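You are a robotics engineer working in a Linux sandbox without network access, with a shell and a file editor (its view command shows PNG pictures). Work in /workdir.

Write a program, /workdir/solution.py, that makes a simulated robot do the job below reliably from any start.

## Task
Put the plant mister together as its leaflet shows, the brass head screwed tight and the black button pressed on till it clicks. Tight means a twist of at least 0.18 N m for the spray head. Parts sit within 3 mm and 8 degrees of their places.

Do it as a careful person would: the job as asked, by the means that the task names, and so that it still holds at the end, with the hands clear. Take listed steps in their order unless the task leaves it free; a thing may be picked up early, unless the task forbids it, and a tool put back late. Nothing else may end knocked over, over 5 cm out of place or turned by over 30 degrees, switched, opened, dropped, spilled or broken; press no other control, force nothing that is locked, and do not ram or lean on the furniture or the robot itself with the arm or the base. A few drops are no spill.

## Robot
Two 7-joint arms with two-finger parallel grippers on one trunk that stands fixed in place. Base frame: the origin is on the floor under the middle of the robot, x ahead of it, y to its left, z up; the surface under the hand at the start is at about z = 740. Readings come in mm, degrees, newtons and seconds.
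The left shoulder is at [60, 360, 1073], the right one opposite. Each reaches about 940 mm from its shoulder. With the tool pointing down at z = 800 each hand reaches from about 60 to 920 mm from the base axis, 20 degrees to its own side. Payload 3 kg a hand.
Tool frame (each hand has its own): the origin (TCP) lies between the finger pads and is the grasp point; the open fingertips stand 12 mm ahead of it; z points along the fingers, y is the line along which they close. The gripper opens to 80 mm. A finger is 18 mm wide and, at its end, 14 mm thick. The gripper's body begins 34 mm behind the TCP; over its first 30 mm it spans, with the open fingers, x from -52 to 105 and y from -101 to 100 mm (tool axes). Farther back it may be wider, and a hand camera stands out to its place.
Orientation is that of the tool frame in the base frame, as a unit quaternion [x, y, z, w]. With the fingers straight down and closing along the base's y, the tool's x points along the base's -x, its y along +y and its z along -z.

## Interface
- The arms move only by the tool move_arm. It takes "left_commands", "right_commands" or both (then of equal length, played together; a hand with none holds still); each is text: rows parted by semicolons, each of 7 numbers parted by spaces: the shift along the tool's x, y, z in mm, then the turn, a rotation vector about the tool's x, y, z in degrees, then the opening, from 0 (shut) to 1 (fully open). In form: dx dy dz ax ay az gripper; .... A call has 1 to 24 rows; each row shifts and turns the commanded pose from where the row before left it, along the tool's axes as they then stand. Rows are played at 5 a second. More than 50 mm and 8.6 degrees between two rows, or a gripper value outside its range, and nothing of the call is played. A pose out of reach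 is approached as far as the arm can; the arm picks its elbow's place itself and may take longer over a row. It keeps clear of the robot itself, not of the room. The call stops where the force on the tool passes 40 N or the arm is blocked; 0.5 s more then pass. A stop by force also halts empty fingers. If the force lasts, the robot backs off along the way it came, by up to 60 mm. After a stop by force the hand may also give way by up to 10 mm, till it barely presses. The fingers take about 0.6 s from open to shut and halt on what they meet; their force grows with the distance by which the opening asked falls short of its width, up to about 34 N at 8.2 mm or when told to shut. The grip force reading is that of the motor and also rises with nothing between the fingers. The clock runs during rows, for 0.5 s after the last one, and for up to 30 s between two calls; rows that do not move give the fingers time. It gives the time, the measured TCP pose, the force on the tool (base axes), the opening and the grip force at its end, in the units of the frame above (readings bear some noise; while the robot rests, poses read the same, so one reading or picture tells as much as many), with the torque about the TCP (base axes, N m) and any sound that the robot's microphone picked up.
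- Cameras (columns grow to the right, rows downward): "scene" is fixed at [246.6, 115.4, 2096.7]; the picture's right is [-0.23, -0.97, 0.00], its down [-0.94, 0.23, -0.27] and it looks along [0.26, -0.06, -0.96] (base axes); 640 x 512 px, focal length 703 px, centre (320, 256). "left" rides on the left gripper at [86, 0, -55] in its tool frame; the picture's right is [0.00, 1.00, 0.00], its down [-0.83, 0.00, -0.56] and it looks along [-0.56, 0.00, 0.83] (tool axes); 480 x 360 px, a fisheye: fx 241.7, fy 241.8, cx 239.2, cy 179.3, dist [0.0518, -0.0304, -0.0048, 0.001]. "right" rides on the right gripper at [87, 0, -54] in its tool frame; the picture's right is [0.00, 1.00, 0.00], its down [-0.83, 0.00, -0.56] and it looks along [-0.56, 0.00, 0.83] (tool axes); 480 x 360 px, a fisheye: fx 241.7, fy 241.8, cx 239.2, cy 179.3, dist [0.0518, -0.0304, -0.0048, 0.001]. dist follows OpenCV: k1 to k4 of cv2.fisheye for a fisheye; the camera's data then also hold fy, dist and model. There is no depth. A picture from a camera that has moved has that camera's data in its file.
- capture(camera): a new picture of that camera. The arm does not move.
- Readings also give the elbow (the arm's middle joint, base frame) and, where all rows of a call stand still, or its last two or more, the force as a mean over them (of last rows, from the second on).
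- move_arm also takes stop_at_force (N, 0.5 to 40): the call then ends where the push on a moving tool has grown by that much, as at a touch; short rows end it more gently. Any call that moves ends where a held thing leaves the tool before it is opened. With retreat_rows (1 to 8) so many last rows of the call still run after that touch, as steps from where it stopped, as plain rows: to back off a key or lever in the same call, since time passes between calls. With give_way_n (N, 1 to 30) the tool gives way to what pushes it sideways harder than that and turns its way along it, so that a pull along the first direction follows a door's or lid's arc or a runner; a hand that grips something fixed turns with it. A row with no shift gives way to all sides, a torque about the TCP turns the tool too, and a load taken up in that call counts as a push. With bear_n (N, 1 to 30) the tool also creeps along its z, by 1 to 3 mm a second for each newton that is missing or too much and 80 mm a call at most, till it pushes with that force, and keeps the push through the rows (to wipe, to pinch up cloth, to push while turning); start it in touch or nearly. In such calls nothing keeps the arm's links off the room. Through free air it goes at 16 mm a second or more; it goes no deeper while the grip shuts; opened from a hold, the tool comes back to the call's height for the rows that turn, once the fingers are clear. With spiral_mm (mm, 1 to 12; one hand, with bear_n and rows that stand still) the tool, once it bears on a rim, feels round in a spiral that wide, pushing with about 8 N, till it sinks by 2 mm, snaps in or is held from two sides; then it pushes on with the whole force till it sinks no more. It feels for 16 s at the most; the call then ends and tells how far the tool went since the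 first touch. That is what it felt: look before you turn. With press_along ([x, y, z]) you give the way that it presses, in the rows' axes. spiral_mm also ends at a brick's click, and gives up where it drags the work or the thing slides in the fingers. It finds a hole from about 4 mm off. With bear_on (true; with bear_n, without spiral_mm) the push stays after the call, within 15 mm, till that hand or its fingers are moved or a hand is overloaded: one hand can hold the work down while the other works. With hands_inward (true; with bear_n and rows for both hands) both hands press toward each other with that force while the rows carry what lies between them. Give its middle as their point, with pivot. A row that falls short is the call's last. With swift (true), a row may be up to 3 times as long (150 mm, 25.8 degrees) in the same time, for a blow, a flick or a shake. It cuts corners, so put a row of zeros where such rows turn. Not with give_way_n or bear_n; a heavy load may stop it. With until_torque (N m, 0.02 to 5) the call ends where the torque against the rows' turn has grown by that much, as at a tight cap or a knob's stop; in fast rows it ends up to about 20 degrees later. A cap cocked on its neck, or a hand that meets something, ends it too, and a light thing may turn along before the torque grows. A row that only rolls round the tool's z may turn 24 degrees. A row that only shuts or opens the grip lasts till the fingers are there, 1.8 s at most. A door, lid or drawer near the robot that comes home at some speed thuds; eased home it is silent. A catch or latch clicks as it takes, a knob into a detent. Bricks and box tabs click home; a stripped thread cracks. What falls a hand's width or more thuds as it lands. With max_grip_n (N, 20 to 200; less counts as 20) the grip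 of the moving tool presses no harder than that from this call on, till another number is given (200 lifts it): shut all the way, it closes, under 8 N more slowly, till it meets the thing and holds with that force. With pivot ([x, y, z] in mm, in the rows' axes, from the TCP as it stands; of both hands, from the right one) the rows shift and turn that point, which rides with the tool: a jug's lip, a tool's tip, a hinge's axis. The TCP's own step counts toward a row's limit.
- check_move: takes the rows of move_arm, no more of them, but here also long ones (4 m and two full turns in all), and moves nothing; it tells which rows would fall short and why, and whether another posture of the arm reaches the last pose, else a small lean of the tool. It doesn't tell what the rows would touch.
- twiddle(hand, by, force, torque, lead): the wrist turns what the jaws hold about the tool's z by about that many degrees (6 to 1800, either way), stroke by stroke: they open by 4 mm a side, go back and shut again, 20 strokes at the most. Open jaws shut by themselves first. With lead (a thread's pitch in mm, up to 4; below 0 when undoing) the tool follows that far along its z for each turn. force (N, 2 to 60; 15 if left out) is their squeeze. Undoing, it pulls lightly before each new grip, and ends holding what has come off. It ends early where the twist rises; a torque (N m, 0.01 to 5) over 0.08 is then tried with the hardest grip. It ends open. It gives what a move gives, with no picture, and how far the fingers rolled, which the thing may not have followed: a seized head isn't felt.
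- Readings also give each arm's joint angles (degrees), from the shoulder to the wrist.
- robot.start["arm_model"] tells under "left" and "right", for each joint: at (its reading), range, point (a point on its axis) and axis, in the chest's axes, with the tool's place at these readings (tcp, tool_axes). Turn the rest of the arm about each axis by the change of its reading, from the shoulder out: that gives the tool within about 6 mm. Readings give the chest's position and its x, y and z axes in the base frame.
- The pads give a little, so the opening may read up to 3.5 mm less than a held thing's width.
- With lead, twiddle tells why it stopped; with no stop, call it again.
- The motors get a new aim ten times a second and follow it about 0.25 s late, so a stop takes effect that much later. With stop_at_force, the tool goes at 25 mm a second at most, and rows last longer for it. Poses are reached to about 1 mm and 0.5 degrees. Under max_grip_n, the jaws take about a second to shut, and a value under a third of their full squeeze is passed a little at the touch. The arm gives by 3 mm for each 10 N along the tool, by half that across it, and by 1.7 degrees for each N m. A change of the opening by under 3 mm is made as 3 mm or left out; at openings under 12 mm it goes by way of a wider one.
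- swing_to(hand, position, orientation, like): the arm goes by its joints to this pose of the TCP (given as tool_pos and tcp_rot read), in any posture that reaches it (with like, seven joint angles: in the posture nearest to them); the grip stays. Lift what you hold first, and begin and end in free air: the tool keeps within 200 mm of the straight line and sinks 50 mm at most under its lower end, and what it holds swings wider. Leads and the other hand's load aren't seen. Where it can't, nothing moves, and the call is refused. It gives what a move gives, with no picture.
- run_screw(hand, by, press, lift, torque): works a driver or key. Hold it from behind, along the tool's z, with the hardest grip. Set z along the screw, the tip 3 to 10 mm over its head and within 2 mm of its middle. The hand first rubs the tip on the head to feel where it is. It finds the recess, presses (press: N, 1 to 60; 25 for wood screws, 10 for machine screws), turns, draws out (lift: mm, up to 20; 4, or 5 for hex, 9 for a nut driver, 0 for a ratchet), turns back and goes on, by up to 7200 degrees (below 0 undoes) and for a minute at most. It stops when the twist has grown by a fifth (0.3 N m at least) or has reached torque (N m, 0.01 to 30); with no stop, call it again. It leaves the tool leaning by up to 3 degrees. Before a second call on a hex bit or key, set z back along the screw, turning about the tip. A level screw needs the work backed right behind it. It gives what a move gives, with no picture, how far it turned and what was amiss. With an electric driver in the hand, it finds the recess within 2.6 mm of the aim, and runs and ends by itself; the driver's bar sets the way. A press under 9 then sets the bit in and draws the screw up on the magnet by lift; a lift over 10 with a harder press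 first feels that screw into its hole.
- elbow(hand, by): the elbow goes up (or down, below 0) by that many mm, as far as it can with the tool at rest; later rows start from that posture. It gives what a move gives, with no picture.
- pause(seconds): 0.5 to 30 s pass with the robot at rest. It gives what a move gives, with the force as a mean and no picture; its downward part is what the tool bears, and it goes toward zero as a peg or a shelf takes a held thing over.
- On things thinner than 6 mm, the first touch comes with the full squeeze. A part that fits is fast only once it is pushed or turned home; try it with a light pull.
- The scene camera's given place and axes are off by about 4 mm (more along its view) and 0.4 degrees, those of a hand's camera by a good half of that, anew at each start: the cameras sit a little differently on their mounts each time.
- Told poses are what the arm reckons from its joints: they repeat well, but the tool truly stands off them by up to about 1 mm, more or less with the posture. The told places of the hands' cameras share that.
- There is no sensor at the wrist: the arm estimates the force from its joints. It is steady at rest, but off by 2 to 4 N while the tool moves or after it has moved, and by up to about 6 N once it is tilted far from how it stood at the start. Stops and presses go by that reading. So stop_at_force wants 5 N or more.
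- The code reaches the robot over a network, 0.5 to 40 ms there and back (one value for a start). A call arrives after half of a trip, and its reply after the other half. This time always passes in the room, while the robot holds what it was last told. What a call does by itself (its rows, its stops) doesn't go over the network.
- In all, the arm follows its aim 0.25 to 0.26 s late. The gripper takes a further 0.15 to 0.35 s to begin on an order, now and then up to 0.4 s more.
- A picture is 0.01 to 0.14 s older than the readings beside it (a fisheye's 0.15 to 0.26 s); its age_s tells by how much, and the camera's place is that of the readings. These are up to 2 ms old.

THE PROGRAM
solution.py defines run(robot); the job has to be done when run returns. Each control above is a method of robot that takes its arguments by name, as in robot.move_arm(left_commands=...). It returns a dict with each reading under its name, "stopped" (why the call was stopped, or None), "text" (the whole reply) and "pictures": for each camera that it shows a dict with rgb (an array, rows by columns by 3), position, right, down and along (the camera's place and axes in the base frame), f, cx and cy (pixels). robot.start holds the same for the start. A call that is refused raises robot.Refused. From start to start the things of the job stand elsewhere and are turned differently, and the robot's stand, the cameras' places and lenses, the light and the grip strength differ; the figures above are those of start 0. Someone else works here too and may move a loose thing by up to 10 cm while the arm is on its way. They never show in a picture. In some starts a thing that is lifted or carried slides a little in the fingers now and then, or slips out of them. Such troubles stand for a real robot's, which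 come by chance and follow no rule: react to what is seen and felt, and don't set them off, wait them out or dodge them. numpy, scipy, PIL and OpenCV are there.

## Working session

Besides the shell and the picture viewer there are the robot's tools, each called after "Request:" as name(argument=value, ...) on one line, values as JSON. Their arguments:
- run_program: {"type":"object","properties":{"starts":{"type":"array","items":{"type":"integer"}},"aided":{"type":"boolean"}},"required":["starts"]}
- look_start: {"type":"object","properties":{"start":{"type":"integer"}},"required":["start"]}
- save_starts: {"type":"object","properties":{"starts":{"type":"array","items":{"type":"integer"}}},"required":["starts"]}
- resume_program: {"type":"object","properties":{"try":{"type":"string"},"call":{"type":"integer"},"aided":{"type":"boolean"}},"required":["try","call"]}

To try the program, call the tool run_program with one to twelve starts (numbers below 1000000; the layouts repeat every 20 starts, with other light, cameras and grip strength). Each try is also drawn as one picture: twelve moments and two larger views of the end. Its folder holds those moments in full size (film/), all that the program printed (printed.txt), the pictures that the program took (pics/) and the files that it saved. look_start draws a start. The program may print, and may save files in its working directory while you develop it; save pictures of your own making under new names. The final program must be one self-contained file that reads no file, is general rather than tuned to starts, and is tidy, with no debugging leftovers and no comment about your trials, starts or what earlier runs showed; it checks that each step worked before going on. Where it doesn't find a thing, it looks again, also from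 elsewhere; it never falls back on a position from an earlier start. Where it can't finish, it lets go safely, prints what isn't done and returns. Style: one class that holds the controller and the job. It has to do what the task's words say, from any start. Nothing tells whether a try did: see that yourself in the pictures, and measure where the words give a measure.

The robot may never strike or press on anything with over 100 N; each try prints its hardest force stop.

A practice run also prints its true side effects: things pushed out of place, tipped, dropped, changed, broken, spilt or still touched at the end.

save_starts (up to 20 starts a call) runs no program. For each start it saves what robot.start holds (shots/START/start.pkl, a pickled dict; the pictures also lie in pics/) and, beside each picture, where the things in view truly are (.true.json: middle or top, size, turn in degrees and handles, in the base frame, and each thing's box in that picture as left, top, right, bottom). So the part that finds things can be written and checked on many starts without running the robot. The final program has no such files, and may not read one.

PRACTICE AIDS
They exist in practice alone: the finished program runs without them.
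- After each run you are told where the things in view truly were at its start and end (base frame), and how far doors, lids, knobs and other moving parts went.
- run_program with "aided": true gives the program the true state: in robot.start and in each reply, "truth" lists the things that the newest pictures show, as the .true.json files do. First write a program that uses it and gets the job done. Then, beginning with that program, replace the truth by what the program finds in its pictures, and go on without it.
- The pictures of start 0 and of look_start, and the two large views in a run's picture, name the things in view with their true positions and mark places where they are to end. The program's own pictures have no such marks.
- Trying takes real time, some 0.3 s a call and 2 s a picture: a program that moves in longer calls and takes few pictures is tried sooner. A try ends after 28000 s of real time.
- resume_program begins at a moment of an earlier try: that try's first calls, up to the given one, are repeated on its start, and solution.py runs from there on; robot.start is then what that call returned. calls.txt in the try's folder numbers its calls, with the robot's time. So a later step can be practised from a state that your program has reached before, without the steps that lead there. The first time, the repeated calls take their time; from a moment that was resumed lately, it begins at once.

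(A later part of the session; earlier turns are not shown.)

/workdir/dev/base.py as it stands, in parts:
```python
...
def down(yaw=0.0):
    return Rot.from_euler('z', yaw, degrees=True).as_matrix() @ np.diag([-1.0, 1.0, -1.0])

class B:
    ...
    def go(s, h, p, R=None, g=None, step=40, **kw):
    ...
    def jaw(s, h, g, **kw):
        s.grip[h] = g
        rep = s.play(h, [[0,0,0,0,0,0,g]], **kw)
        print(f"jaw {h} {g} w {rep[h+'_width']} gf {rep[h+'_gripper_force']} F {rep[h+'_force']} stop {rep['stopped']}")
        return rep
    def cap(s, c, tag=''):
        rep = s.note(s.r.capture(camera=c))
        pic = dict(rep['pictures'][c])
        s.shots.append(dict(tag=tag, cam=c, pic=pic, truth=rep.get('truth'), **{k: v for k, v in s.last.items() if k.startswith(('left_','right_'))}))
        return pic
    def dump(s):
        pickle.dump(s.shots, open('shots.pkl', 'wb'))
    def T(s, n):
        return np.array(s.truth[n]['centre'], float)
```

Request:
run_program(starts=[0], aided=true)

```text
start 0: the program ran to its end; ended at 28 s after 28 calls; force stops 0; side effects: none; picture: runs/004_start0/film.png
truly, at the start (base frame, mm): mister bottle middle [594.0, -36.0, 797.0], turned 178.0 degrees; pump barrel middle [649.0, 225.0, 807.0], turned -63.0 degrees; pump spring middle [669.0, 180.0, 788.0], turned -63.0 degrees; pump plunger middle [692.0, 136.0, 793.0], turned -63.0 degrees; spray head middle [522.0, -145.0, 756.0], turned 89.0 degrees; thumb button middle [753.0, 20.0, 748.0], turned -58.0 degrees; corner post middle [487.0, -310.0, 819.0], turned 0.0 degrees; corner post middle [487.0, -360.0, 819.0], turned -90.0 degrees; corner post middle [487.0, -410.0, 819.0], turned -90.0 degrees; clear pane middle [637.0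, -319.0, 803.0], turned 0.0 degrees; clear pane middle [637.0, -363.0, 803.0], turned 0.0 degrees; corner post middle [487.0, -460.0, 819.0], turned 180.0 degrees; post holder middle [487.0, -385.0, 753.0], turned -90.0 degrees; clear pane middle [637.0, -407.0, 803.0], turned 0.0 degrees; clear pane middle [637.0, -451.0, 803.0], turned 0.0 degrees; pane holder middle [637.0, -385.0, 753.0], turned -90.0 degrees
truly, at the end (base frame, mm): mister bottle middle [594.0, -36.0, 797.0], turned 178.0 degrees; pump barrel middle [649.0, 225.0, 807.0], turned -63.0 degrees; pump spring middle [669.0, 180.0, 788.0], turned -63.0 degrees; pump plunger middle [692.0, 136.0, 793.0], turned -63.0 degrees; spray head middle [522.0, -145.0, 756.0], turned 89.0 degrees; thumb button middle [753.0, 20.0, 748.0], turned -58.0 degrees; mister leaflet middle [897.0, 98.0, 873.0], turned -92.0 degrees; pump parts holder middle [669.0, 180.0, 761.0], turned -63.0 degrees; clear pane middle [637.0, -319.0, 803.0], turned 0.0 degrees; clear pane middle [637.0, -363.0, 803.0], turned 0.0 degrees; corner post middle [487.0, -310.0, 819.0], turned 0.0 degrees
1 F [-1.4, -0.6, 1.0] M [-0.06, -0.14, 0.18] w 80.0 gf 0.2 stop None t 0.9
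go right [ 450. -400. 1100.] err [0.7 0.1 0.5] rot 0.23 F [-0.3, 1.8, -0.2] M [-0.18, 0.13, 0.01] w 80.0 gf 0.1 stop None t 2.5
go left [649. 225. 930.] err [0.2 0.3 0.1] rot 0.17 F [1.0, -1.7, -0.2] M [0.09, 0.16, 0.03] w 80.0 gf 0.0 stop None t 4.0
go left [649. 225. 890.] err [ 0.2 -0.3 -0.1] rot 0.21 F [1.0, -1.2, 0.4] M [-0.03, 0.32, 0.26] w 80.0 gf 0.1 stop None t 5.0
go left [669. 180. 930.] err [-0.1  0.7  0.7] rot 0.42 F [-0.1, -0.7, -0.2] M [0.08, 0.18, -0.01] w 80.0 gf 0.1 stop None t 6.0
go left [669. 180. 890.] err [-0.4 -0.8  0.2] rot 0.12 F [0.1, -2.4, 0.6] M [0.07, -0.02, 0.09] w 80.0 gf 0.1 stop None t 6.9
go left [692. 136. 930.] err [ 0.4  0.2 -0.7] rot 0.04 F [-0.5, -1.6, 0.4] M [0.14, 0.09, 0.14] w 80.0 gf 0.0 stop None t 7.9
go left [692. 136. 890.] err [0.1 0.  1. ] rot 0.17 F [0.0, -1.5, -0.6] M [0.0, 0.25, 0.09] w 80.0 gf 0.1 stop None t 8.7
go left [594. -36. 930.] err [ 0.6  0.6 -0.3] rot 0.23 F [0.0, -0.7, 0.1] M [0.0, 0.2, -0.11] w 80.0 gf 0.1 stop None t 10.4
go left [594. -36. 880.] err [-1.5 -0.6  0. ] rot 0.39 F [0.3, -0.4, -0.3] M [0.17, 0.31, 0.07] w 80.0 gf 0.1 stop None t 11.4
go left [669. 180. 930.] err [-0.2  0.1 -0.3] rot 0.13 F [-0.8, -2.7, 0.4] M [0.16, -0.06, 0.04] w 80.0 gf 0.1 stop None t 14.2
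go left [669. 180. 890.] err [ 0.4  0.2 -0.1] rot 0.33 F [-0.6, -1.8, -0.9] M [0.25, 0.16, 0.04] w 80.0 gf 0.1 stop None t 15.1
go left [ 450.  300. 1000.] err [-0.1  0.2  0.2] rot 0.34 F [0.3, -1.3, -1.4] M [0.09, 0.2, 0.08] w 80.0 gf 0.0 stop None t 17.3
go right [ 522. -145.  950.] err [ 0.3 -0.2 -0.4] rot 0.28 F [0.7, 0.1, -1.3] M [-0.15, 0.05, 0.14] w 80.0 gf 0.1 stop None t 19.4
go right [ 522. -145.  850.] err [-0.2  0.4  0.3] rot 0.32 F [-0.1, -0.3, -0.4] M [-0.18, -0.06, 0.22] w 80.0 gf 0.0 stop None t 20.6
go right [ 522. -145.  830.] err [-0.5  0.3 -0.7] rot 0.26 F [0.4, 0.2, -0.3] M [-0.05, -0.02, 0.22] w 80.0 gf 0.1 stop None t 21.3
go right [ 522. -145.  950.] err [0.8 0.1 0.6] rot 0.38 F [0.6, -0.3, -0.7] M [-0.01, 0.1, 0.02] w 80.0 gf 0.0 stop None t 22.7
go right [753.  20. 950.] err [-0.8  1.6 -0.2] rot 0.38 F [-0.5, 0.5, -1.3] M [-0.16, -0.05, 0.0] w 80.0 gf 0.1 stop None t 25.0
go right [753.  20. 840.] err [ 0.5 -1.3  1. ] rot 0.50 F [0.5, 0.0, -1.8] M [-0.11, 0.13, 0.17] w 80.0 gf 0.2 stop None t 26.3
go right [753.  20. 950.] err [ 0.1  0.6 -1.2] rot 0.23 F [1.7, 0.2, -0.3] M [-0.13, 0.25, 0.0] w 80.0 gf 0.0 stop None t 27.5
```

```bash
cd /workdir; ls runs/004_start0 runs/004_start0/pics; cat > dev/mont.py <<'EOF'
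import sys, pickle, numpy as np, cv2
def mont(ims, out, cols=3, scale=1.0, labels=None):
    ims=[cv2.resize(i,None,fx=scale,fy=scale,interpolation=cv2.INTER_CUBIC) if scale!=1 else i.copy() for i in ims]
    h=max(i.shape[0] for i in ims); w=max(i.shape[1] for i in ims)
    rows=(len(ims)+cols-1)//cols
    M=np.zeros((rows*h,cols*w,3),np.uint8)
    for k,i in enumerate(ims):
        i=np.ascontiguousarray(i)
        if labels: cv2.putText(i,str(labels[k]),(3,14),cv2.FONT_HERSHEY_SIMPLEX,0.5,(255,0,255),1,cv2.LINE_AA)
        M[k//cols*h:k//cols*h+i.shape[0],k%cols*w:k%cols*w+i.shape[1]]=i
    cv2.imwrite(out,M[:,:,::-1])
if __name__=='__main__':
    S=pickle.load(open(sys.argv[1]+'/shots.pkl','rb'))
    a=int(sys.argv[2]) if len(sys.argv)>2 else 0; b=int(sys.argv[3]) if len(sys.argv)>3 else len(S)
    mont([s['pic']['rgb'] for s in S[a:b]],'/tmp/a.png',labels=[f"{a+i} {s['tag']}" for i,s in enumerate(S[a:b])])
EOF
python3 dev/mont.py runs/004_start0
```

```text
runs/004_start0:
calls.txt
film
film.png
pics
printed.txt
shots.pkl
solution.py

runs/004_start0/pics:
000_left.json
000_left.png
000_right.json
000_right.png
000_scene.json
000_scene.png
005_left.json
005_left.png
009_left.json
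009_left.png
012_left.json
012_left.png
016_left.json
016_left.png
019_left.json
019_left.png
024_right.json
024_right.png
026_right.json
026_right.png
031_right.json
031_right.png
```

View /tmp/a.png

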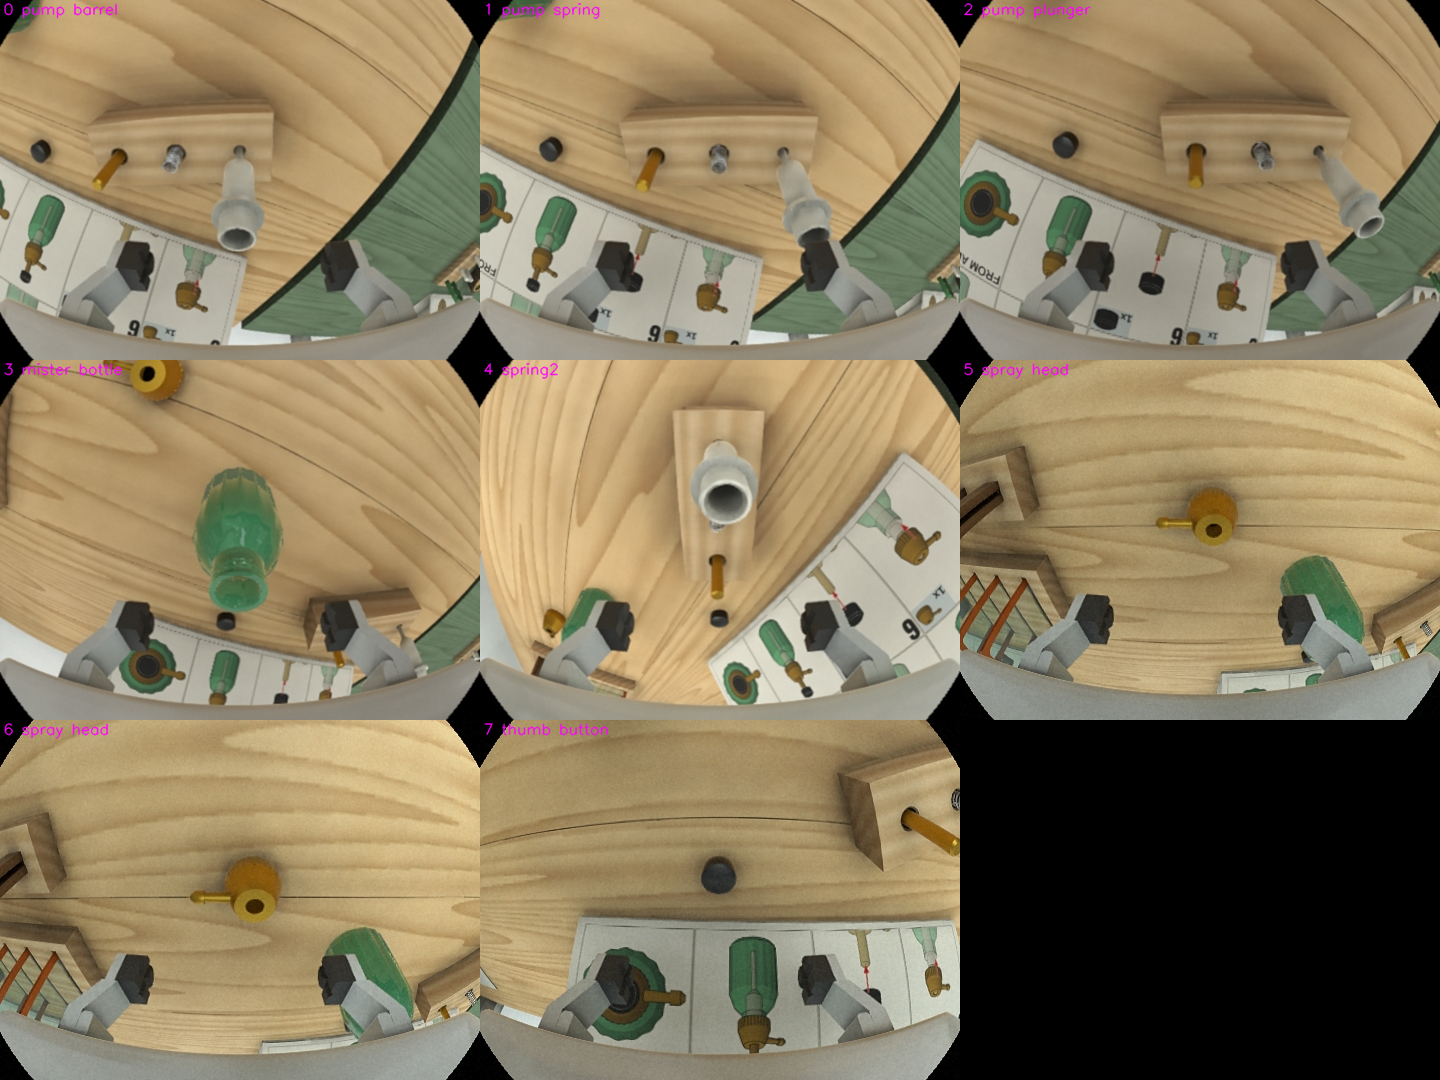

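```bash
cd /workdir; cat > dev/cam.py <<'EOF'
import numpy as np, cv2
class Cam:
    def __init__(s, pic):
        s.rgb=pic['rgb']; s.p=np.array(pic['position'],float)
        R=np.array([pic['right'],pic['down'],pic['along']],float)
        u,_,v=np.linalg.svd(R); s.R=u@v
        s.f=np.array([pic['f'],pic.get('fy',pic['f'])]); s.c=np.array([pic['cx'],pic['cy']])
        s.k=np.array(pic['dist']) if pic.get('model')=='fisheye' else None
    def proj(s,P):
        q=(np.asarray(P,float)-s.p)@s.R.T
        if s.k is None: return q[...,:2]/q[...,2:]*s.f+s.c
        r=np.hypot(q[...,0],q[...,1])+1e-9; t=np.arctan2(r,q[...,2]); t2=t*t
        td=t*(1+t2*(s.k[0]+t2*(s.k[1]+t2*(s.k[2]+t2*s.k[3]))))
        return q[...,:2]*(td/r)[...,None]*s.f+s.c
    def ray(s,uv):
        m=(np.asarray(uv,float)-s.c)/s.f
        if s.k is None:
            d=np.concatenate([m,np.ones(m.shape[:-1]+(1,))],-1)
        else:
            td=np.linalg.norm(m,axis=-1)+1e-9; t=td.copy()
            for _ in range(8):
                t2=t*t; t=td/(1+t2*(s.k[0]+t2*(s.k[1]+t2*(s.k[2]+t2*s.k[3]))))
            d=np.concatenate([m*(np.sin(t)/td)[...,None],np.cos(t)[...,None]],-1)
        d=d@s.R
        return d/np.linalg.norm(d,axis=-1,keepdims=True)
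    def plane(s,o,a,b,na,nb,res):
        A,Bb=np.meshgrid(np.arange(na[0],na[1],res),np.arange(nb[0],nb[1],res))
        uv=s.proj(o+A[...,None]*a+Bb[...,None]*b).astype(np.float32)
        return cv2.remap(s.rgb,uv[...,0],uv[...,1],cv2.INTER_CUBIC)
def grid(im,na,nb,res,step=5,sgn=1):
    im=np.ascontiguousarray(im)
    for v in range(int(np.ceil(na[0]/step))*step,int(na[1]),step):
        x=int(round((v-na[0])/res)); im[:, x]=im[:, x]*0.75+np.array([255,0,255])*0.25
        if v%(2*step)==0: cv2.putText(im,str(v),(x+1,10),0,0.35,(255,0,0),1)
    for v in range(int(np.ceil(nb[0]/step))*step,int(nb[1]),step):
        y=int(round((v-nb[0])/res)); im[y]=im[y]*0.75+np.array([255,0,255])*0.25
        if v%(2*step)==0: cv2.putText(im,str(sgn*v),(0,y-1),0,0.35,(255,0,0),1)
    return im
def side(c,xy,z0,z1,w=25,res=0.125):
    o=np.array([xy[0],xy[1],0.0]); d=o-c.p; d[2]=0; d/=np.linalg.norm(d); a=np.cross(d,[0,0,1.0])
    return grid(c.plane(o,a,np.array([0,0,-1.0]),(-w,w),(-z1,-z0),res),(-w,w),(-z1,-z0),res,sgn=-1)
def top(c,p,w=20,res=0.1):
    return grid(c.plane(np.array(p,float),np.array([1.0,0,0]),np.array([0,-1.0,0]),(-w,w),(-w,w),res),(-w,w),(-w,w),res,sgn=-1)
EOF
cat dev/base.py > solution.py; cat >> solution.py <<'EOF'

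def look_R(heading, pitch):
    """tool z heading (deg), pitched down by pitch from the horizontal, camera on top"""
    h, p = np.radians(heading), np.radians(pitch)
    z = np.array([np.cos(h)*np.cos(p), np.sin(h)*np.cos(p), -np.sin(p)])
    x = np.array([np.cos(h)*np.sin(p), np.sin(h)*np.sin(p), np.cos(p)])
    return np.column_stack([x, np.cross(z, x), z])

def run(robot):
    b = B(robot)
    bot=b.T('mister bottle')
    # observer: right hand, camera on the near side, looking 25 deg downward
    Ro = down(70) @ Rot.from_euler('y', -30, degrees=True).as_matrix()
    print(Ro)
    b.go('right',[520,-200,1020],down(70))
    b.go('right',[555,-140,930],Ro); b.cap('right','obs')
    print(b.last['right_joint angles'])
    R=down(-63+180-0)
    R=down(27)
    c=b.T('pump barrel')
    b.go('left',[c[0],c[1],930],R,g=0.6)
    b.go('left',[c[0],c[1],868],R)
    b.jaw('left',0,max_grip_n=20); b.jaw('left',0)
    b.cap('left','barrel held')
    b.go('left',[c[0],c[1],1000],R); b.cap('left','barrel up')
    R=down(-20)
    b.go('left',[bot[0],bot[1],1000],R); b.cap('left','barrel over'); b.cap('right','obs')
    b.go('left',[bot[0],bot[1],930],R,stop_at_force=8); b.cap('left','barrel mid'); b.cap('right','obs')
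    b.go('left',[bot[0],bot[1],860],R,stop_at_force=6); b.cap('left','barrel in'); b.cap('right','obs')
    b.jaw('left',0.6)
    b.go('left',[bot[0],bot[1],900],R); b.cap('left','barrel left'); b.cap('right','obs')
    print(b.truth['pump barrel'], b.truth['mister bottle'])
    b.go('left',[bot[0],bot[1],930],R)
    for n,zg in [('pump spring',806),('pump plunger',822)]:
        c=b.T(n); R=down(27)
        b.go('left',[c[0],c[1],930],R,g=0.4)
        b.go('left',[c[0],c[1],zg+25],R); b.cap('left',n)
        b.go('left',[c[0],c[1],zg],R)
        b.jaw('left',0,max_grip_n=20); b.jaw('left',0)
        b.go('left',[c[0],c[1],950],R); b.cap('left',n+' up'); print(b.truth[n])
        R=down(-20); t=b.T('pump barrel'); top=b.truth['pump barrel']['foot_top_z'][1]
        L=zg-c[2]+b.truth[n]['size'][2]/2
        b.go('left',[t[0],t[1],950],R)
        b.go('left',[t[0],t[1],top+L+4],R); b.go('left',[t[0],t[1],top+L+4],R); b.cap('left',n+' over'); b.cap('right','obs'); print(b.truth[n])
        b.go('left',[t[0],t[1],top+14],R,stop_at_force=6); b.cap('left',n+' in'); print(b.truth[n])
        b.jaw('left',0.4); print(b.last['text'][-300:])
        b.go('left',[t[0],t[1],930],R); b.cap('left',n+' left'); b.cap('right','obs'); print(b.truth[n], b.truth['pump barrel'], b.truth['mister bottle'])
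    b.dump()
EOF
```

```text
(no output)
```

Request:
run_program(starts=[0], aided=true)

```text
start 0: the program ran to its end; ended at 49 s after 62 calls; force stops 1, the hardest at 40 N; side effects: none; picture: runs/005_start0/film.png
truly, at the start (base frame, mm): mister bottle middle [594.0, -36.0, 797.0], turned 178.0 degrees; pump barrel middle [649.0, 225.0, 807.0], turned -63.0 degrees; pump spring middle [669.0, 180.0, 788.0], turned -63.0 degrees; pump plunger middle [692.0, 136.0, 793.0], turned -63.0 degrees; spray head middle [522.0, -145.0, 756.0], turned 89.0 degrees; thumb button middle [753.0, 20.0, 748.0], turned -58.0 degrees; corner post middle [487.0, -310.0, 819.0], turned 0.0 degrees; corner post middle [487.0, -360.0, 819.0], turned -90.0 degrees; corner post middle [487.0, -410.0, 819.0], turned -90.0 degrees; clear pane middle [637.0, -319.0, 803.0], turned 0.0 degrees; clear pane middle [637.0, -363.0, 803.0], turned 0.0 degrees; corner post middle [487.0, -460.0, 819.0], turned 180.0 degrees; post holder middle [487.0, -385.0, 753.0], turned -90.0 degrees; clear pane middle [637.0, -407.0, 803.0], turned 0.0 degrees; clear pane middle [637.0, -451.0, 803.0], turned 0.0 degrees; pane holder middle [637.0, -385.0, 753.0], turned -90.0 degrees
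truly, at the end (base frame, mm): mister bottle middle [594.0, -36.0, 797.0], turned 178.0 degrees; pump barrel middle [593.0, -35.0, 811.0], turned -123.0 degrees; pump plunger middle [593.0, -35.0, 881.0], turned -112.0 degrees; spray head middle [522.0, -145.0, 756.0], turned 89.0 degrees; thumb button middle [753.0, 20.0, 748.0], turned -58.0 degrees; corner post middle [487.0, -310.0, 819.0], turned 0.0 degrees; clear pane middle [637.0, -319.0, 803.0], turned 0.0 degrees; corner post middle [487.0, -360.0, 819.0], turned -90.0 degrees; clear pane middle [637.0, -363.0, 803.0], turned 0.0 degrees; pump parts holder middle [669.0, 180.0, 761.0], turned -63.0 degrees; corner post middle [487.0, -410.0, 819.0], turned -90.0 degrees; clear pane middle [637.0, -407.0, 803.0], turned 0.0 degrees; post holder middle [487.0, -385.0, 753.0], turned -90.0 degrees; pane holder middle [637.0, -385.0, 753.0], turned -90.0 degrees; clear pane middle [637.0, -451.0, 803.0], turned 0.0 degrees; corner post middle [487.0, -460.0, 819.0], turned 180.0 degrees

go left [692. 136. 847.] err [-0.1  0.2 -0.1] rot 0.23 F [0.1, -1.8, 0.8] M [0.04, 0.05, 0.1] w 31.9 gf 0.0 stop None t 37.3
go left [692. 136. 822.] err [ 0.6 -0.9  0.8] rot 0.37 F [1.7, -2.0, 1.2] M [0.23, 0.19, -0.02] w 31.9 gf 0.1 stop None t 38.1
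jaw left 0 w 9.3 gf 19.6 F [0.8, -1.1, 0.2] stop None
jaw left 0 w 9.3 gf 19.4 F [0.8, -1.2, 0.1] stop None
go left [692. 136. 950.] err [ 0.2  0.4 -0.2] rot 0.24 F [1.1, -1.8, -1.5] M [0.19, 0.34, 0.06] w 9.3 gf 19.8 stop None t 42.2
{'name': 'pump plunger', 'centre': [692.0, 136.0, 921.0], 'size': [12.0, 12.0, 62.0], 'yaw': -63.0, 'tilt': 0, 'foot_top_z': [890.0, 952.0]}
go left [593. -35. 950.] err [-1.4  0.1 -0.4] rot 0.12 F [0.9, -1.9, -1.0] M [0.13, 0.24, 0.04] w 9.3 gf 19.8 stop None t 44.0
go left [593. -35. 936.] err [0.5 0.7 0.2] rot 0.44 F [0.3, 0.3, 0.4] M [-0.01, 0.08, 0.12] w 9.3 gf 19.5 stop None t 44.8
go left [593. -35. 936.] err [0.6 0.4 0.1] rot 0.42 F [0.8, 1.2, -0.2] M [-0.09, 0.24, 0.28] w 9.3 gf 19.8 stop None t 45.5
{'name': 'pump plunger', 'centre': [593.0, -35.0, 907.0], 'size': [12.0, 12.0, 62.0], 'yaw': -110.0, 'tilt': 0, 'foot_top_z': [876.0, 938.0]}
go left [593. -35. 886.] err [ 0.1  0.4 48.4] rot 0.25 F [0.9, -1.1, -0.8] M [0.0, 0.09, 0.07] w 9.3 gf 19.6 stop stopped in row 1 (left hand): the force on the tool changed by as much as was asked (hand on the other arm); the commanded pose now lies on the row's line, as far along as the tool got t 46.6
{'name': 'pump plunger', 'centre': [593.0, -35.0, 906.0], 'size': [12.0, 12.0, 62.0], 'yaw': -110.0, 'tilt': 0, 'foot_top_z': [875.0, 937.0]}
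jaw left 0.4 w 32.2 gf 0.1 F [1.8, 0.9, 0.0] stop None
ight_joint angles: [14.3, 8.0, 7.8, 137.5, 61.9, 24.7, -102.6]
right_elbow: [178.1, -317.9, 1375.1]
left joints allow a turn about the tool's z of: [260.0, -90.0]
chest position: [-0.0, -0.0, 1073.1]
chest axes: [[1.0, 0.0, 0.0], [0.0, 1.0, 0.0], [0.0, 0.0, 1.0]]
stops so far: 1, the hardest at 40 N
go left [593. -35. 930.] err [ 0.1 -0.2  1.3] rot 0.38 F [1.6, 1.0, 0.8] M [-0.2, 0.2, 0.15] w 32.2 gf 0.1 stop None t 48.5
{'name': 'pump plunger', 'centre': [593.0, -35.0, 881.0], 'size': [12.0, 12.0, 62.0], 'yaw': -112.0, 'tilt': 0, 'foot_top_z': [850.0, 912.0]} {'name': 'pump barrel', 'centre': [593.0, -35.0, 811.0], 'size': [27.0, 27.0, 122.0], 'yaw': -123.0, 'tilt': 0, 'foot_top_z': [750.0, 872.0]} {'name': 'mister bottle', 'centre': [594.0, -36.0, 797.0], 'size': [58.0, 58.0, 115.0], 'yaw': 178.0, 'tilt': 0, 'foot_top_z': [740.0, 855.0]}
```

```bash
cd /workdir; cut -c1-260 runs/005_start0/printed.txt | head -48; python3 dev/mont.py runs/005_start0 0 12
```

```text
[[-0.29619813 -0.93969262  0.17101007]
 [-0.81379768  0.34202014  0.46984631]
 [-0.5         0.         -0.8660254 ]]
go right [ 520. -200. 1020.] err [-0.2  0.1 -0.4] rot 0.33 F [0.9, -1.0, -1.7] M [-0.01, 0.0, 0.05] w 80.0 gf 0.1 stop None t 2.4
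go right [ 555. -140.  930.] err [ 0.8 -0.4  0.3] rot 0.48 F [-0.8, 0.4, -0.3] M [0.02, -0.15, 0.06] w 80.0 gf 0.1 stop None t 3.9
[15.7, 7.1, 7.5, 137.0, 56.4, 24.6, -96.9]
go left [649. 225. 930.] err [-0.3 -0.7  0.2] rot 0.24 F [0.7, -2.2, 0.4] M [0.24, 0.35, 0.25] w 48.1 gf 0.1 stop None t 5.7
go left [649. 225. 868.] err [0.  0.3 0.7] rot 0.07 F [0.8, -2.2, 0.8] M [0.15, -0.01, 0.11] w 48.1 gf 0.0 stop None t 6.6
jaw left 0 w 18.3 gf 20.0 F [0.7, -2.2, 0.4] stop None
jaw left 0 w 18.3 gf 19.8 F [0.8, -2.2, 0.5] stop None
go left [ 649.  225. 1000.] err [ 0.1 -0.7 -0.6] rot 0.53 F [0.7, -3.4, -0.5] M [0.22, 0.18, 0.13] w 18.3 gf 19.8 stop None t 10.7
go left [ 594.  -36. 1000.] err [1.  0.3 0.5] rot 0.46 F [0.1, -1.6, 0.0] M [0.09, 0.27, -0.09] w 18.3 gf 19.6 stop None t 12.7
go left [594. -36. 930.] err [ 1.2  0.3 36.8] rot 0.79 F [0.2, -1.0, 0.3] M [-0.12, 0.12, 0.1] w 18.3 gf 20.0 stop stopped in row 2 (left hand): the force on the tool changed by as much as was asked (hand on the other arm); the commanded pose now lies on the r
go left [594. -36. 860.] err [  1.4   0.9 102.3] rot 0.62 F [1.2, -0.5, 2.4] M [0.05, 0.25, -0.01] w 18.3 gf 19.7 stop stopped in row 1 (left hand): the force on the tool changed by as much as was asked (hand on the other arm); the commanded pose now lies on t
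jaw left 0.6 w 48.4 gf 0.0 F [1.3, 1.1, 1.0] stop None
go left [594. -36. 900.] err [3.  4.  3.3] rot 2.23 F [4.8, 8.3, 7.8] M [-1.49, 0.86, 0.25] w 48.4 gf 0.0 stop None t 18.9
{'name': 'pump barrel', 'centre': [593.0, -35.0, 811.0], 'size': [27.0, 27.0, 122.0], 'yaw': -123.0, 'tilt': 0, 'foot_top_z': [750.0, 872.0]} {'name': 'mister bottle', 'centre': [594.0, -36.0, 797.0], 'size': [58.0, 58.0, 115.0], 'yaw': 178.0, 'tilt': 0, 'foot
go left [594. -36. 930.] err [  1.3   5.4 -10.4] rot 2.13 F [12.2, 15.8, -8.0] M [-0.48, 0.84, 0.42] w 48.4 gf 0.1 stop None t 19.8
go left [669. 180. 930.] err [  0.2 -12.6   9.9] rot 1.80 F [0.5, -1.8, 1.0] M [0.19, 0.13, 0.12] w 32.5 gf 0.0 stop None t 21.6
go left [669. 180. 831.] err [0.4 0.2 0.1] rot 0.64 F [1.1, -1.6, -0.3] M [0.07, 0.23, 0.07] w 32.5 gf 0.0 stop None t 22.7
go left [669. 180. 806.] err [ 0.7 -0.1  1.2] rot 0.33 F [-0.8, -2.2, 0.5] M [0.24, 0.1, 0.15] w 32.5 gf 0.0 stop None t 23.5
jaw left 0 w 11.0 gf 16.4 F [0.3, -1.6, 0.1] stop None
jaw left 0 w 11.0 gf 17.1 F [0.3, -1.6, 0.1] stop None
go left [669. 180. 950.] err [ 0.1 -0.5 -0.9] rot 0.17 F [1.3, -1.2, -0.8] M [0.0, 0.14, 0.14] w 11.0 gf 20.5 stop None t 27.6
{'name': 'pump spring', 'centre': [670.0, 180.0, 931.0], 'size': [12.0, 12.0, 32.0], 'yaw': -63.0, 'tilt': 1, 'foot_top_z': [915.0, 947.0]}
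go left [593. -35. 950.] err [3.4 3.2 1.2] rot 1.12 F [4.7, 6.0, 1.1] M [-0.41, 0.47, 0.32] w 11.0 gf 20.0 stop None t 29.4
go left [593. -35. 910.] err [ 3.2  1.7 10. ] rot 2.21 F [0.7, -0.8, 0.2] M [0.1, 0.26, -0.18] w 11.0 gf 20.4 stop stopped in row 2 (right hand): the force on the tool passed its limit at 40 N (the readings are from after the stop) (hand on the other arm); the
go left [593. -35. 910.] err [1.6 2.3 2. ] rot 1.17 F [3.6, 4.0, 3.8] M [-0.46, 0.41, 0.22] w 11.0 gf 20.2 stop None t 31.3
{'name': 'pump spring', 'centre': [595.0, -34.0, 894.0], 'size': [12.0, 12.0, 32.0], 'yaw': -110.0, 'tilt': 2, 'foot_top_z': [877.0, 910.0]}
go left [593. -35. 886.] err [ 2.3  1.4 23.9] rot 1.50 F [1.0, -0.1, 0.6] M [0.01, 0.24, 0.05] w 11.0 gf 20.6 stop stopped in row 1 (left hand): the force on the tool changed by as much as was asked (hand on the other arm); the commanded pose now lies on the r
{'name': 'pump spring', 'centre': [596.0, -35.0, 892.0], 'size': [12.0, 12.0, 32.0], 'yaw': -110.0, 'tilt': 2, 'foot_top_z': [875.0, 908.0]}
jaw left 0.4 w 31.9 gf 0.0 F [0.6, -0.7, 0.3] stop None
ght_joint angles: [14.7, 8.0, 7.7, 137.5, 60.7, 24.5, -101.3]
right_elbow: [178.0, -318.0, 1375.2]
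left joints allow a turn about the tool's z of: [260.0, -100.0]
chest position: [-0.0, -0.0, 1073.1]
chest axes: [[1.0, 0.0, 0.0], [0.0, 1.0, 0.0], [0.0, 0.0, 1.0]]
stops so far: 1, the hardest at 40 N
go left [593. -35. 930.] err [ 0.7  1.6 -0.4] rot 0.17 F [3.3, 0.5, -2.6] M [0.21, 0.24, 0.19] w 31.9 gf 0.0 stop None t 34.3
{'name': 'pump spring', 'centre': [592.0, -35.0, 834.0], 'size': [12.0, 12.0, 32.0], 'yaw': -107.0, 'tilt': 0, 'foot_top_z': [818.0, 850.0]} {'name': 'pump barrel', 'centre': [593.0, -35.0, 811.0], 'size': [27.0, 27.0, 122.0], 'yaw': -123.0, 'tilt': 0, 'foot_t
go left [692. 136. 930.] err [-1.  -1.5  0.6] rot 0.22 F [-0.3, -3.0, -2.5] M [0.17, 0.07, 0.07] w 31.9 gf 0.1 stop None t 36.2
go left [692. 136. 847.] err [-0.1  0.2 -0.1] rot 0.23 F [0.1, -1.8, 0.8] M [0.04, 0.05, 0.1] w 31.9 gf 0.0 stop None t 37.3
go left [692. 136. 822.] err [ 0.6 -0.9  0.8] rot 0.37 F [1.7, -2.0, 1.2] M [0.23, 0.19, -0.02] w 31.9 gf 0.1 stop None t 38.1
jaw left 0 w 9.3 gf 19.6 F [0.8, -1.1, 0.2] stop None
jaw left 0 w 9.3 gf 19.4 F [0.8, -1.2, 0.1] stop None
go left [692. 136. 950.] err [ 0.2  0.4 -0.2] rot 0.24 F [1.1, -1.8, -1.5] M [0.19, 0.34, 0.06] w 9.3 gf 19.8 stop None t 42.2
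{'name': 'pump plunger', 'centre': [692.0, 136.0, 921.0], 'size': [12.0, 12.0, 62.0], 'yaw': -63.0, 'tilt': 0, 'foot_top_z': [890.0, 952.0]}
go left [593. -35. 950.] err [-1.4  0.1 -0.4] rot 0.12 F [0.9, -1.9, -1.0] M [0.13, 0.24, 0.04] w 9.3 gf 19.8 stop None t 44.0
```

View /tmp/a.png

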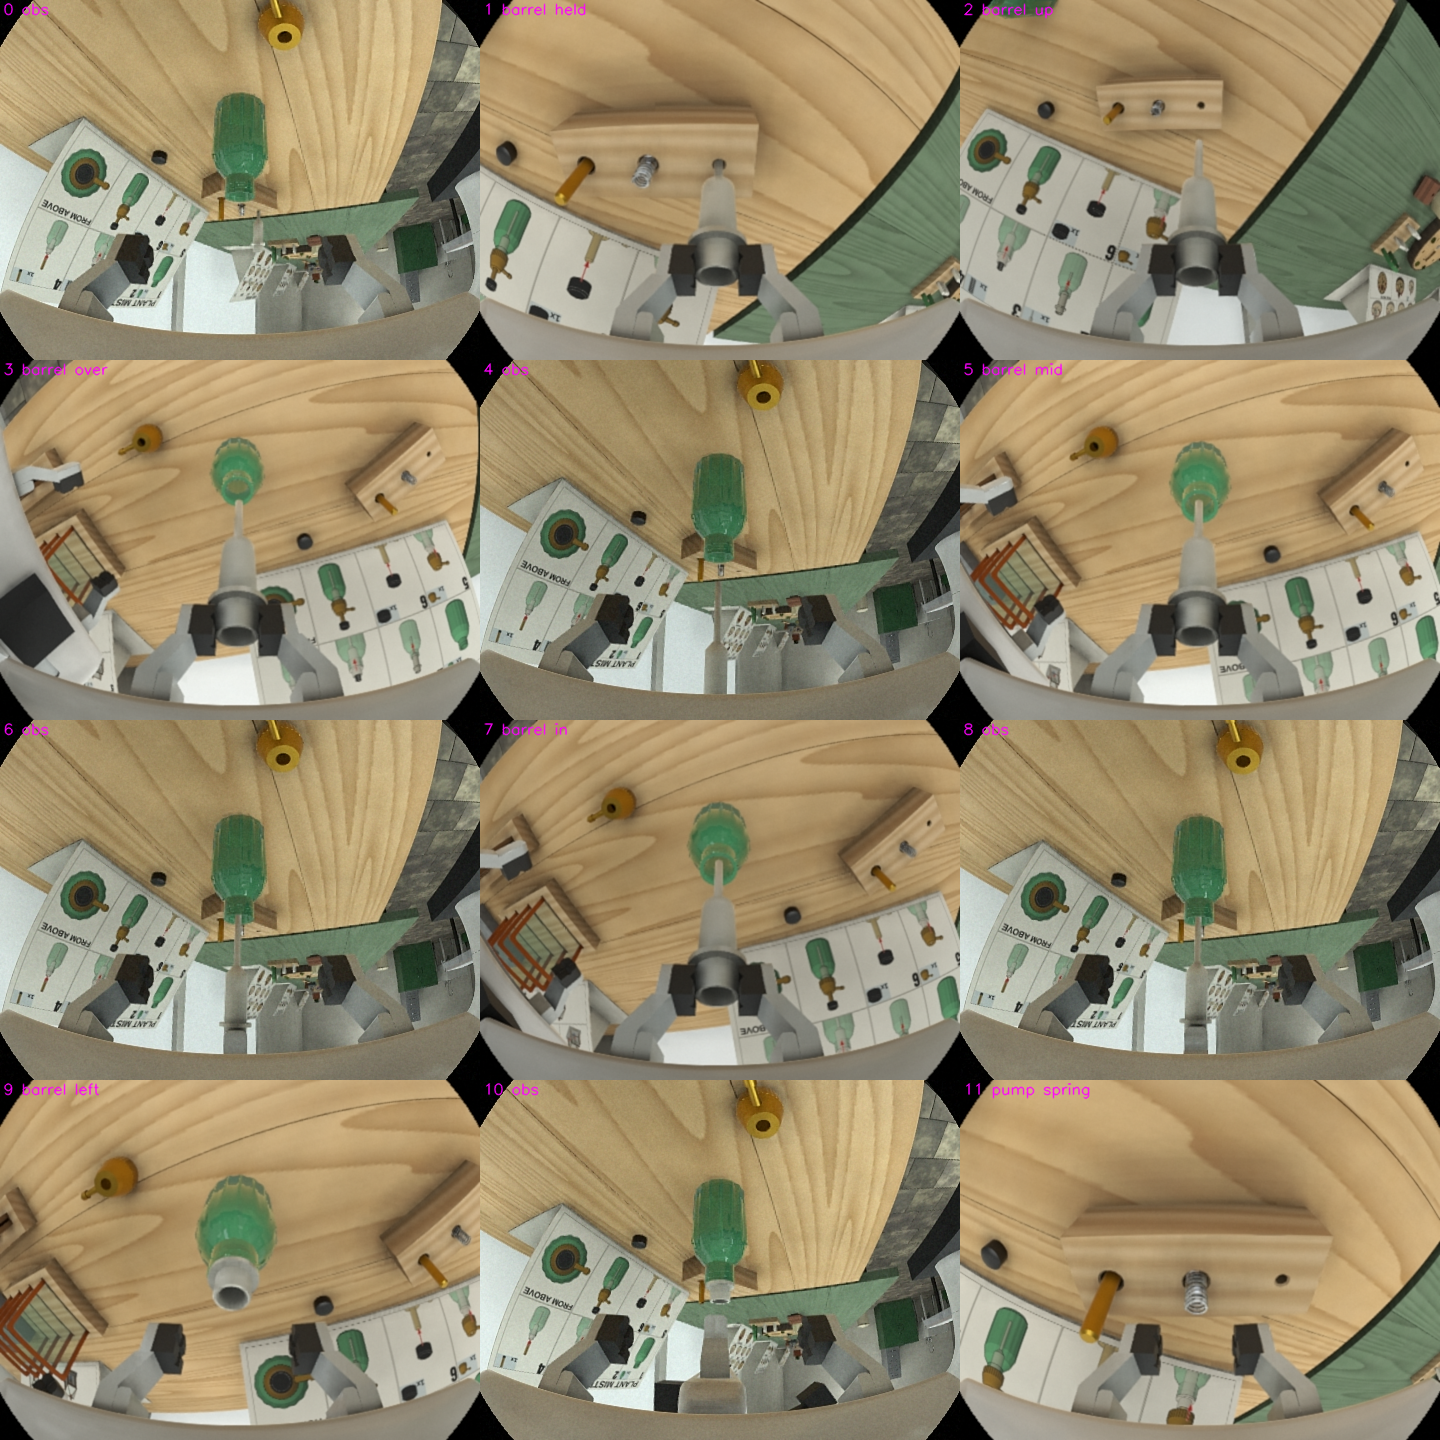

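```bash
cd /workdir; cat > /tmp/m.py <<'EOF'
import sys; sys.path.insert(0,'dev')
from cam import *; from mont import mont; import pickle
S=pickle.load(open('runs/005_start0/shots.pkl','rb'))
for i,s in enumerate(S): print(i,s['tag'],s['cam'],s['left_tool_pos'])
ims=[side(Cam(S[0]['pic']),(594,-36),735,880,w=35,res=0.16), side(Cam(S[6]['pic']),(595,-35.7),835,980,w=35,res=0.16), side(Cam(S[-1]['pic']),(594,-36),785,930,w=35,res=0.16)]
mont(ims,'/tmp/a.png',cols=3)
EOF
python3 /tmp/m.py
```

```text
0 obs right [477.4, 245.9, 1044.1]
1 barrel held left [648.9, 225.4, 868.0]
2 barrel up left [649.1, 224.3, 999.4]
3 barrel over left [595.0, -35.7, 1000.5]
4 obs right [595.0, -35.7, 1000.5]
5 barrel mid left [595.2, -35.7, 966.8]
6 obs right [595.2, -35.7, 966.8]
7 barrel in left [595.4, -35.1, 962.3]
8 obs right [595.4, -35.1, 962.3]
9 barrel left left [597.0, -32.0, 903.3]
10 obs right [597.0, -32.0, 903.3]
11 pump spring left [669.4, 180.2, 831.1]
12 pump spring up left [669.1, 179.5, 949.1]
13 pump spring over left [594.6, -32.7, 912.0]
14 obs right [594.6, -32.7, 912.0]
15 pump spring in left [595.3, -33.6, 909.9]
16 pump spring left left [593.7, -33.4, 929.6]
17 obs right [593.7, -33.4, 929.6]
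18 pump plunger left [691.9, 136.2, 846.9]
19 pump plunger up left [692.2, 136.4, 949.8]
20 pump plunger over left [593.6, -34.6, 936.1]
21 obs right [593.6, -34.6, 936.1]
22 pump plunger in left [593.1, -34.6, 934.4]
23 pump plunger left left [593.1, -35.2, 931.3]
24 obs right [593.1, -35.2, 931.3]
```

View /tmp/a.png

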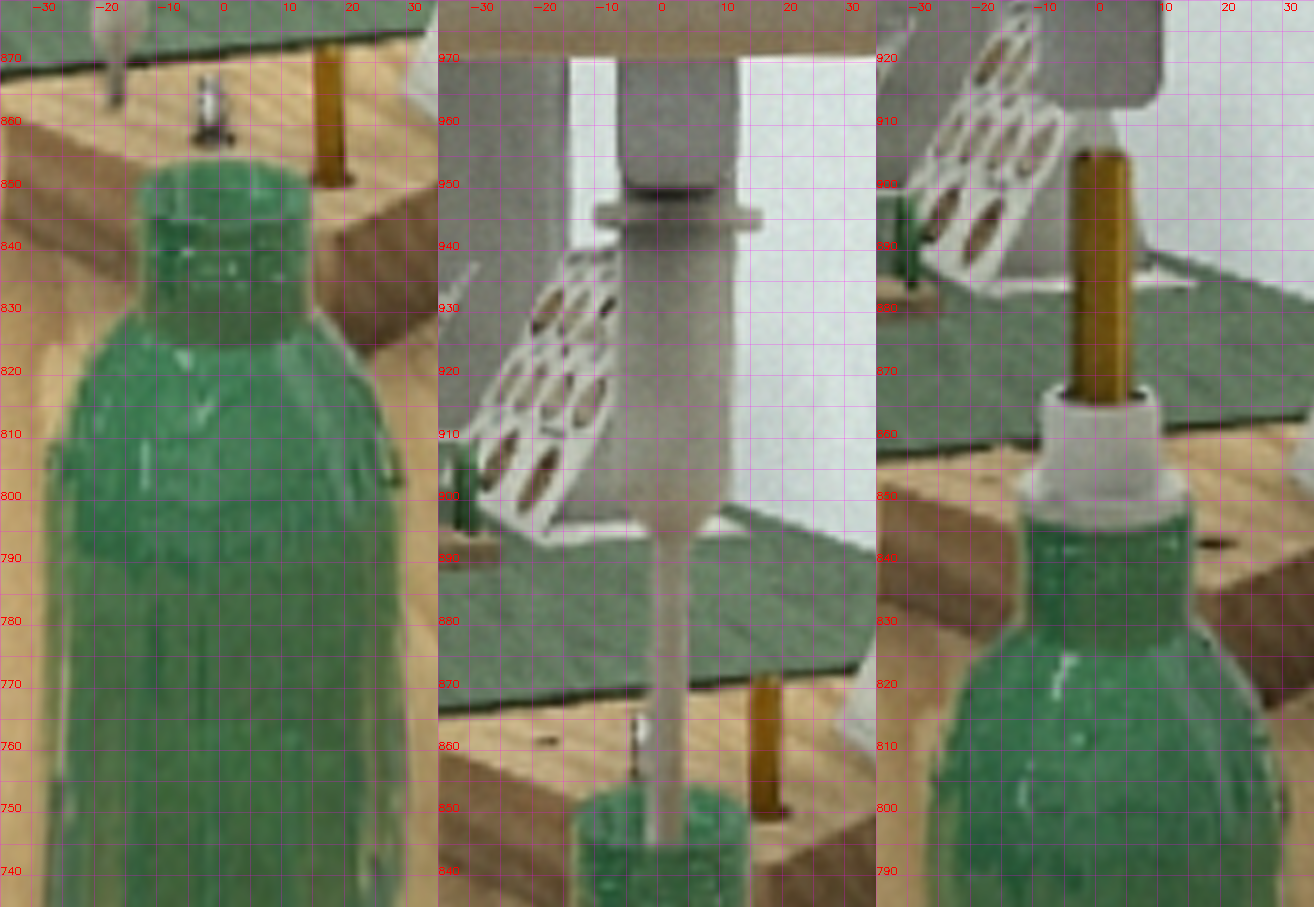

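```bash
cd /workdir; tail -3 runs/005_start0/calls.txt; cat >> dev/base.py <<'EOF'
    def show(s, *names):
        for n in names:
            t = s.truth.get(n)
            if t: print('   ', n, t['centre'], 'yaw', t['yaw'], 'tilt', t['tilt'], t['foot_top_z'], {k:v for k,v in t.items() if k not in ('name','centre','yaw','tilt','foot_top_z','size','box')})
    def extra(s):
        print('    >>', [l for l in s.last['text'].split('\n') if not l.startswith(('left_','right_','chest','time'))])

def tilt(yaw, a):
    return down(yaw) @ Rot.from_euler('y', a, degrees=True).as_matrix()
EOF
cat dev/base.py > solution.py; cat >> solution.py <<'EOF'

def run(robot):
    b = B(robot)
    bot=np.array([594,-36.0,0])
    b.go('left',[594,-36,1000])
    b.go('left',[560,250,1050],down(-70),g=1)
    b.go('right',[530,-200,1000])
    h=np.array([522,-134.0])
    R=down(-90)   # tool x = +y base; nozzle along -y
    R=down(90)
    b.go('right',[*h,950],R,g=1)
    b.go('right',[*h,810],R); b.cap('right','head')
    b.go('right',[*h,760],R); b.cap('right','head')
    b.jaw('right',0,max_grip_n=30); b.jaw('right',0)
    b.go('right',[*h,900],R); b.cap('right','head up'); b.show('spray head')
    b.go('left',[600,100,950],tilt(-105,-45)); b.cap('left','obs')
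    b.go('right',[*h,900],down(0)); b.cap('left','obs'); b.show('spray head')
    b.go('left',[630,190,950],tilt(-100,-45))
    b.go('right',[*h,950],R)
    b.go('right',[bot[0],bot[1],950],R); b.cap('left','obs'); b.cap('right','over'); b.show('spray head','pump plunger')
    b.go('right',[bot[0],bot[1],935],R);b.go('right',[bot[0],bot[1],935],R); b.cap('left','obs'); b.cap('right','over'); b.show('spray head','pump plunger')
    for z in (905,885,875,870,865,860):
        rep=b.go('right',[bot[0],bot[1],z],R,stop_at_force=10); b.extra(); b.cap('left','obs'); b.show('spray head','pump plunger','mister bottle')
        if rep['stopped']: break
    b.cap('right','down')
    b.dump()
EOF
```

```text
60 48.5 s move_arm
61 48.6 s capture
62 48.6 s capture
```

Request:
resume_program(try="runs/005_start0", call=60, aided=true)

```text
start 0: the program ran to its end; ended at 79 s after 34 calls; force stops 1, the hardest at 40 N; side effects: mister head is still touched; mister plunger is still touched; picture: runs/006_start0/film.png
truly, at the start (base frame, mm): mister bottle middle [594.0, -36.0, 797.0], turned 178.0 degrees; pump barrel middle [649.0, 225.0, 807.0], turned -63.0 degrees; pump spring middle [669.0, 180.0, 788.0], turned -63.0 degrees; pump plunger middle [692.0, 136.0, 793.0], turned -63.0 degrees; spray head middle [522.0, -145.0, 756.0], turned 89.0 degrees; thumb button middle [753.0, 20.0, 748.0], turned -58.0 degrees; corner post middle [487.0, -310.0, 819.0], turned 0.0 degrees; corner post middle [487.0, -360.0, 819.0], turned -90.0 degrees; corner post middle [487.0, -410.0, 819.0], turned -90.0 degrees; clear pane middle [637.0, -319.0, 803.0], turned 0.0 degrees; clear pane middle [637.0, -363.0, 803.0], turned 0.0 degrees; corner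 post middle [487.0, -460.0, 819.0], turned 180.0 degrees; post holder middle [487.0, -385.0, 753.0], turned -90.0 degrees; clear pane middle [637.0, -407.0, 803.0], turned 0.0 degrees; clear pane middle [637.0, -451.0, 803.0], turned 0.0 degrees; pane holder middle [637.0, -385.0, 753.0], turned -90.0 degrees
truly, at the end (base frame, mm): mister bottle middle [594.0, -36.0, 797.0], turned 178.0 degrees; pump plunger middle [594.0, -36.0, 881.0], turned -112.0 degrees; spray head middle [594.0, -46.0, 874.0], turned 89.0 degrees; thumb button middle [753.0, 20.0, 748.0], turned -58.0 degrees; pump parts holder middle [669.0, 180.0, 761.0], turned -63.0 degrees; clear pane middle [637.0, -319.0, 803.0], turned 0.0 degrees; corner post middle [487.0, -310.0, 819.0], turned 0.0 degrees; mister leaflet middle [897.0, 98.0, 873.0], turned -92.0 degrees; clear pane middle [637.0, -363.0, 803.0], turned 0.0 degrees; corner post middle [487.0, -360.0, 819.0], turned -90.0 degrees; pane holder middle [637.0, -385.0, 753.0], turned -90.0 degrees; clear pane middle [637.0, -407.0, 803.0], turned 0.0 degrees; post holder middle [487.0, -385.0, 753.0], turned -90.0 degrees; corner post middle [487.0, -410.0, 819.0], turned -90.0 degrees; clear pane middle [637.0, -451.0, 803.0], turned 0.0 degrees; corner post middle [487.0, -460.0, 819.0], turned 180.0 degrees
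7, 0.14] w 36.0 gf 29.5 stop None t 73.1
go right [594. -36. 935.] err [ 0.2 -0.3 -0.5] rot 0.30 F [-0.5, -0.1, -0.9] M [0.03, 0.0, 0.1] w 36.0 gf 29.7 stop None t 73.8
    spray head [594.0, -47.0, 931.0] yaw 90.0 tilt 0 [915.0, 947.0] {}
    pump plunger [593.0, -35.0, 881.0] yaw -112.0 tilt 0 [850.0, 912.0] {}
go right [594. -36. 905.] err [ 0.2  0.3 -0.4] rot 0.49 F [-0.6, -1.1, -0.9] M [0.06, 0.08, 0.29] w 36.0 gf 30.5 stop None t 75.6
    >> ["right joints allow a turn about the tool's z of: [210.0, -180.0]", 'stops so far: 1, the hardest at 40 N']
    spray head [595.0, -46.0, 902.0] yaw 90.0 tilt 0 [885.0, 918.0] {}
    pump plunger [593.0, -35.0, 881.0] yaw -112.0 tilt 0 [850.0, 912.0] {}
    mister bottle [594.0, -36.0, 797.0] yaw 178.0 tilt 0 [740.0, 855.0] {}
go right [594. -36. 885.] err [0.8 0.  0.3] rot 0.23 F [-0.4, 0.4, -0.3] M [-0.16, 0.06, 0.24] w 36.0 gf 29.7 stop None t 77.0
    >> ["right joints allow a turn about the tool's z of: [210.0, -180.0]", 'stops so far: 1, the hardest at 40 N']
    spray head [595.0, -46.0, 882.0] yaw 89.0 tilt 0 [866.0, 898.0] {}
    pump plunger [594.0, -35.0, 881.0] yaw -112.0 tilt 1 [850.0, 912.0] {}
    mister bottle [594.0, -36.0, 797.0] yaw 178.0 tilt 0 [740.0, 855.0] {}
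go right [594. -36. 875.] err [-0.4 -0.5  1.7] rot 0.20 F [0.1, 0.4, 3.1] M [-0.13, 0.17, 0.11] w 36.0 gf 29.5 stop None t 78.0
    >> ["right joints allow a turn about the tool's z of: [210.0, -180.0]", 'stops so far: 1, the hardest at 40 N']
    spray head [594.0, -46.0, 874.0] yaw 89.0 tilt 0 [858.0, 890.0] {}
    pump plunger [593.0, -35.0, 881.0] yaw -112.0 tilt 0 [850.0, 912.0] {}
    mister bottle [594.0, -36.0, 797.0] yaw 178.0 tilt 0 [740.0, 855.0] {}
go right [594. -36. 870.] err [ 0.4 -0.1  7.1] rot 0.49 F [-0.6, 1.9, -0.3] M [-0.27, 0.14, 0.21] w 36.0 gf 30.0 stop stopped in row 1 (right hand): the force on the tool changed by as much as was asked; the commanded pose now lies on the row's line, as far along as the tool got t 79.1
    >> ["right joints allow a turn about the tool's z of: [210.0, -180.0]", 'stops so far: 1, the hardest at 40 N', "stopped in row 1 (right hand): the force on the tool changed by as much as was asked; the commanded pose now lies on the row's line, as far along as the tool got"]
    spray head [594.0, -46.0, 874.0] yaw 89.0 tilt 0 [858.0, 890.0] {}
    pump plunger [594.0, -36.0, 881.0] yaw -112.0 tilt 1 [850.0, 912.0] {}
    mister bottle [594.0, -36.0, 797.0] yaw 178.0 tilt 0 [740.0, 855.0] {}
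```

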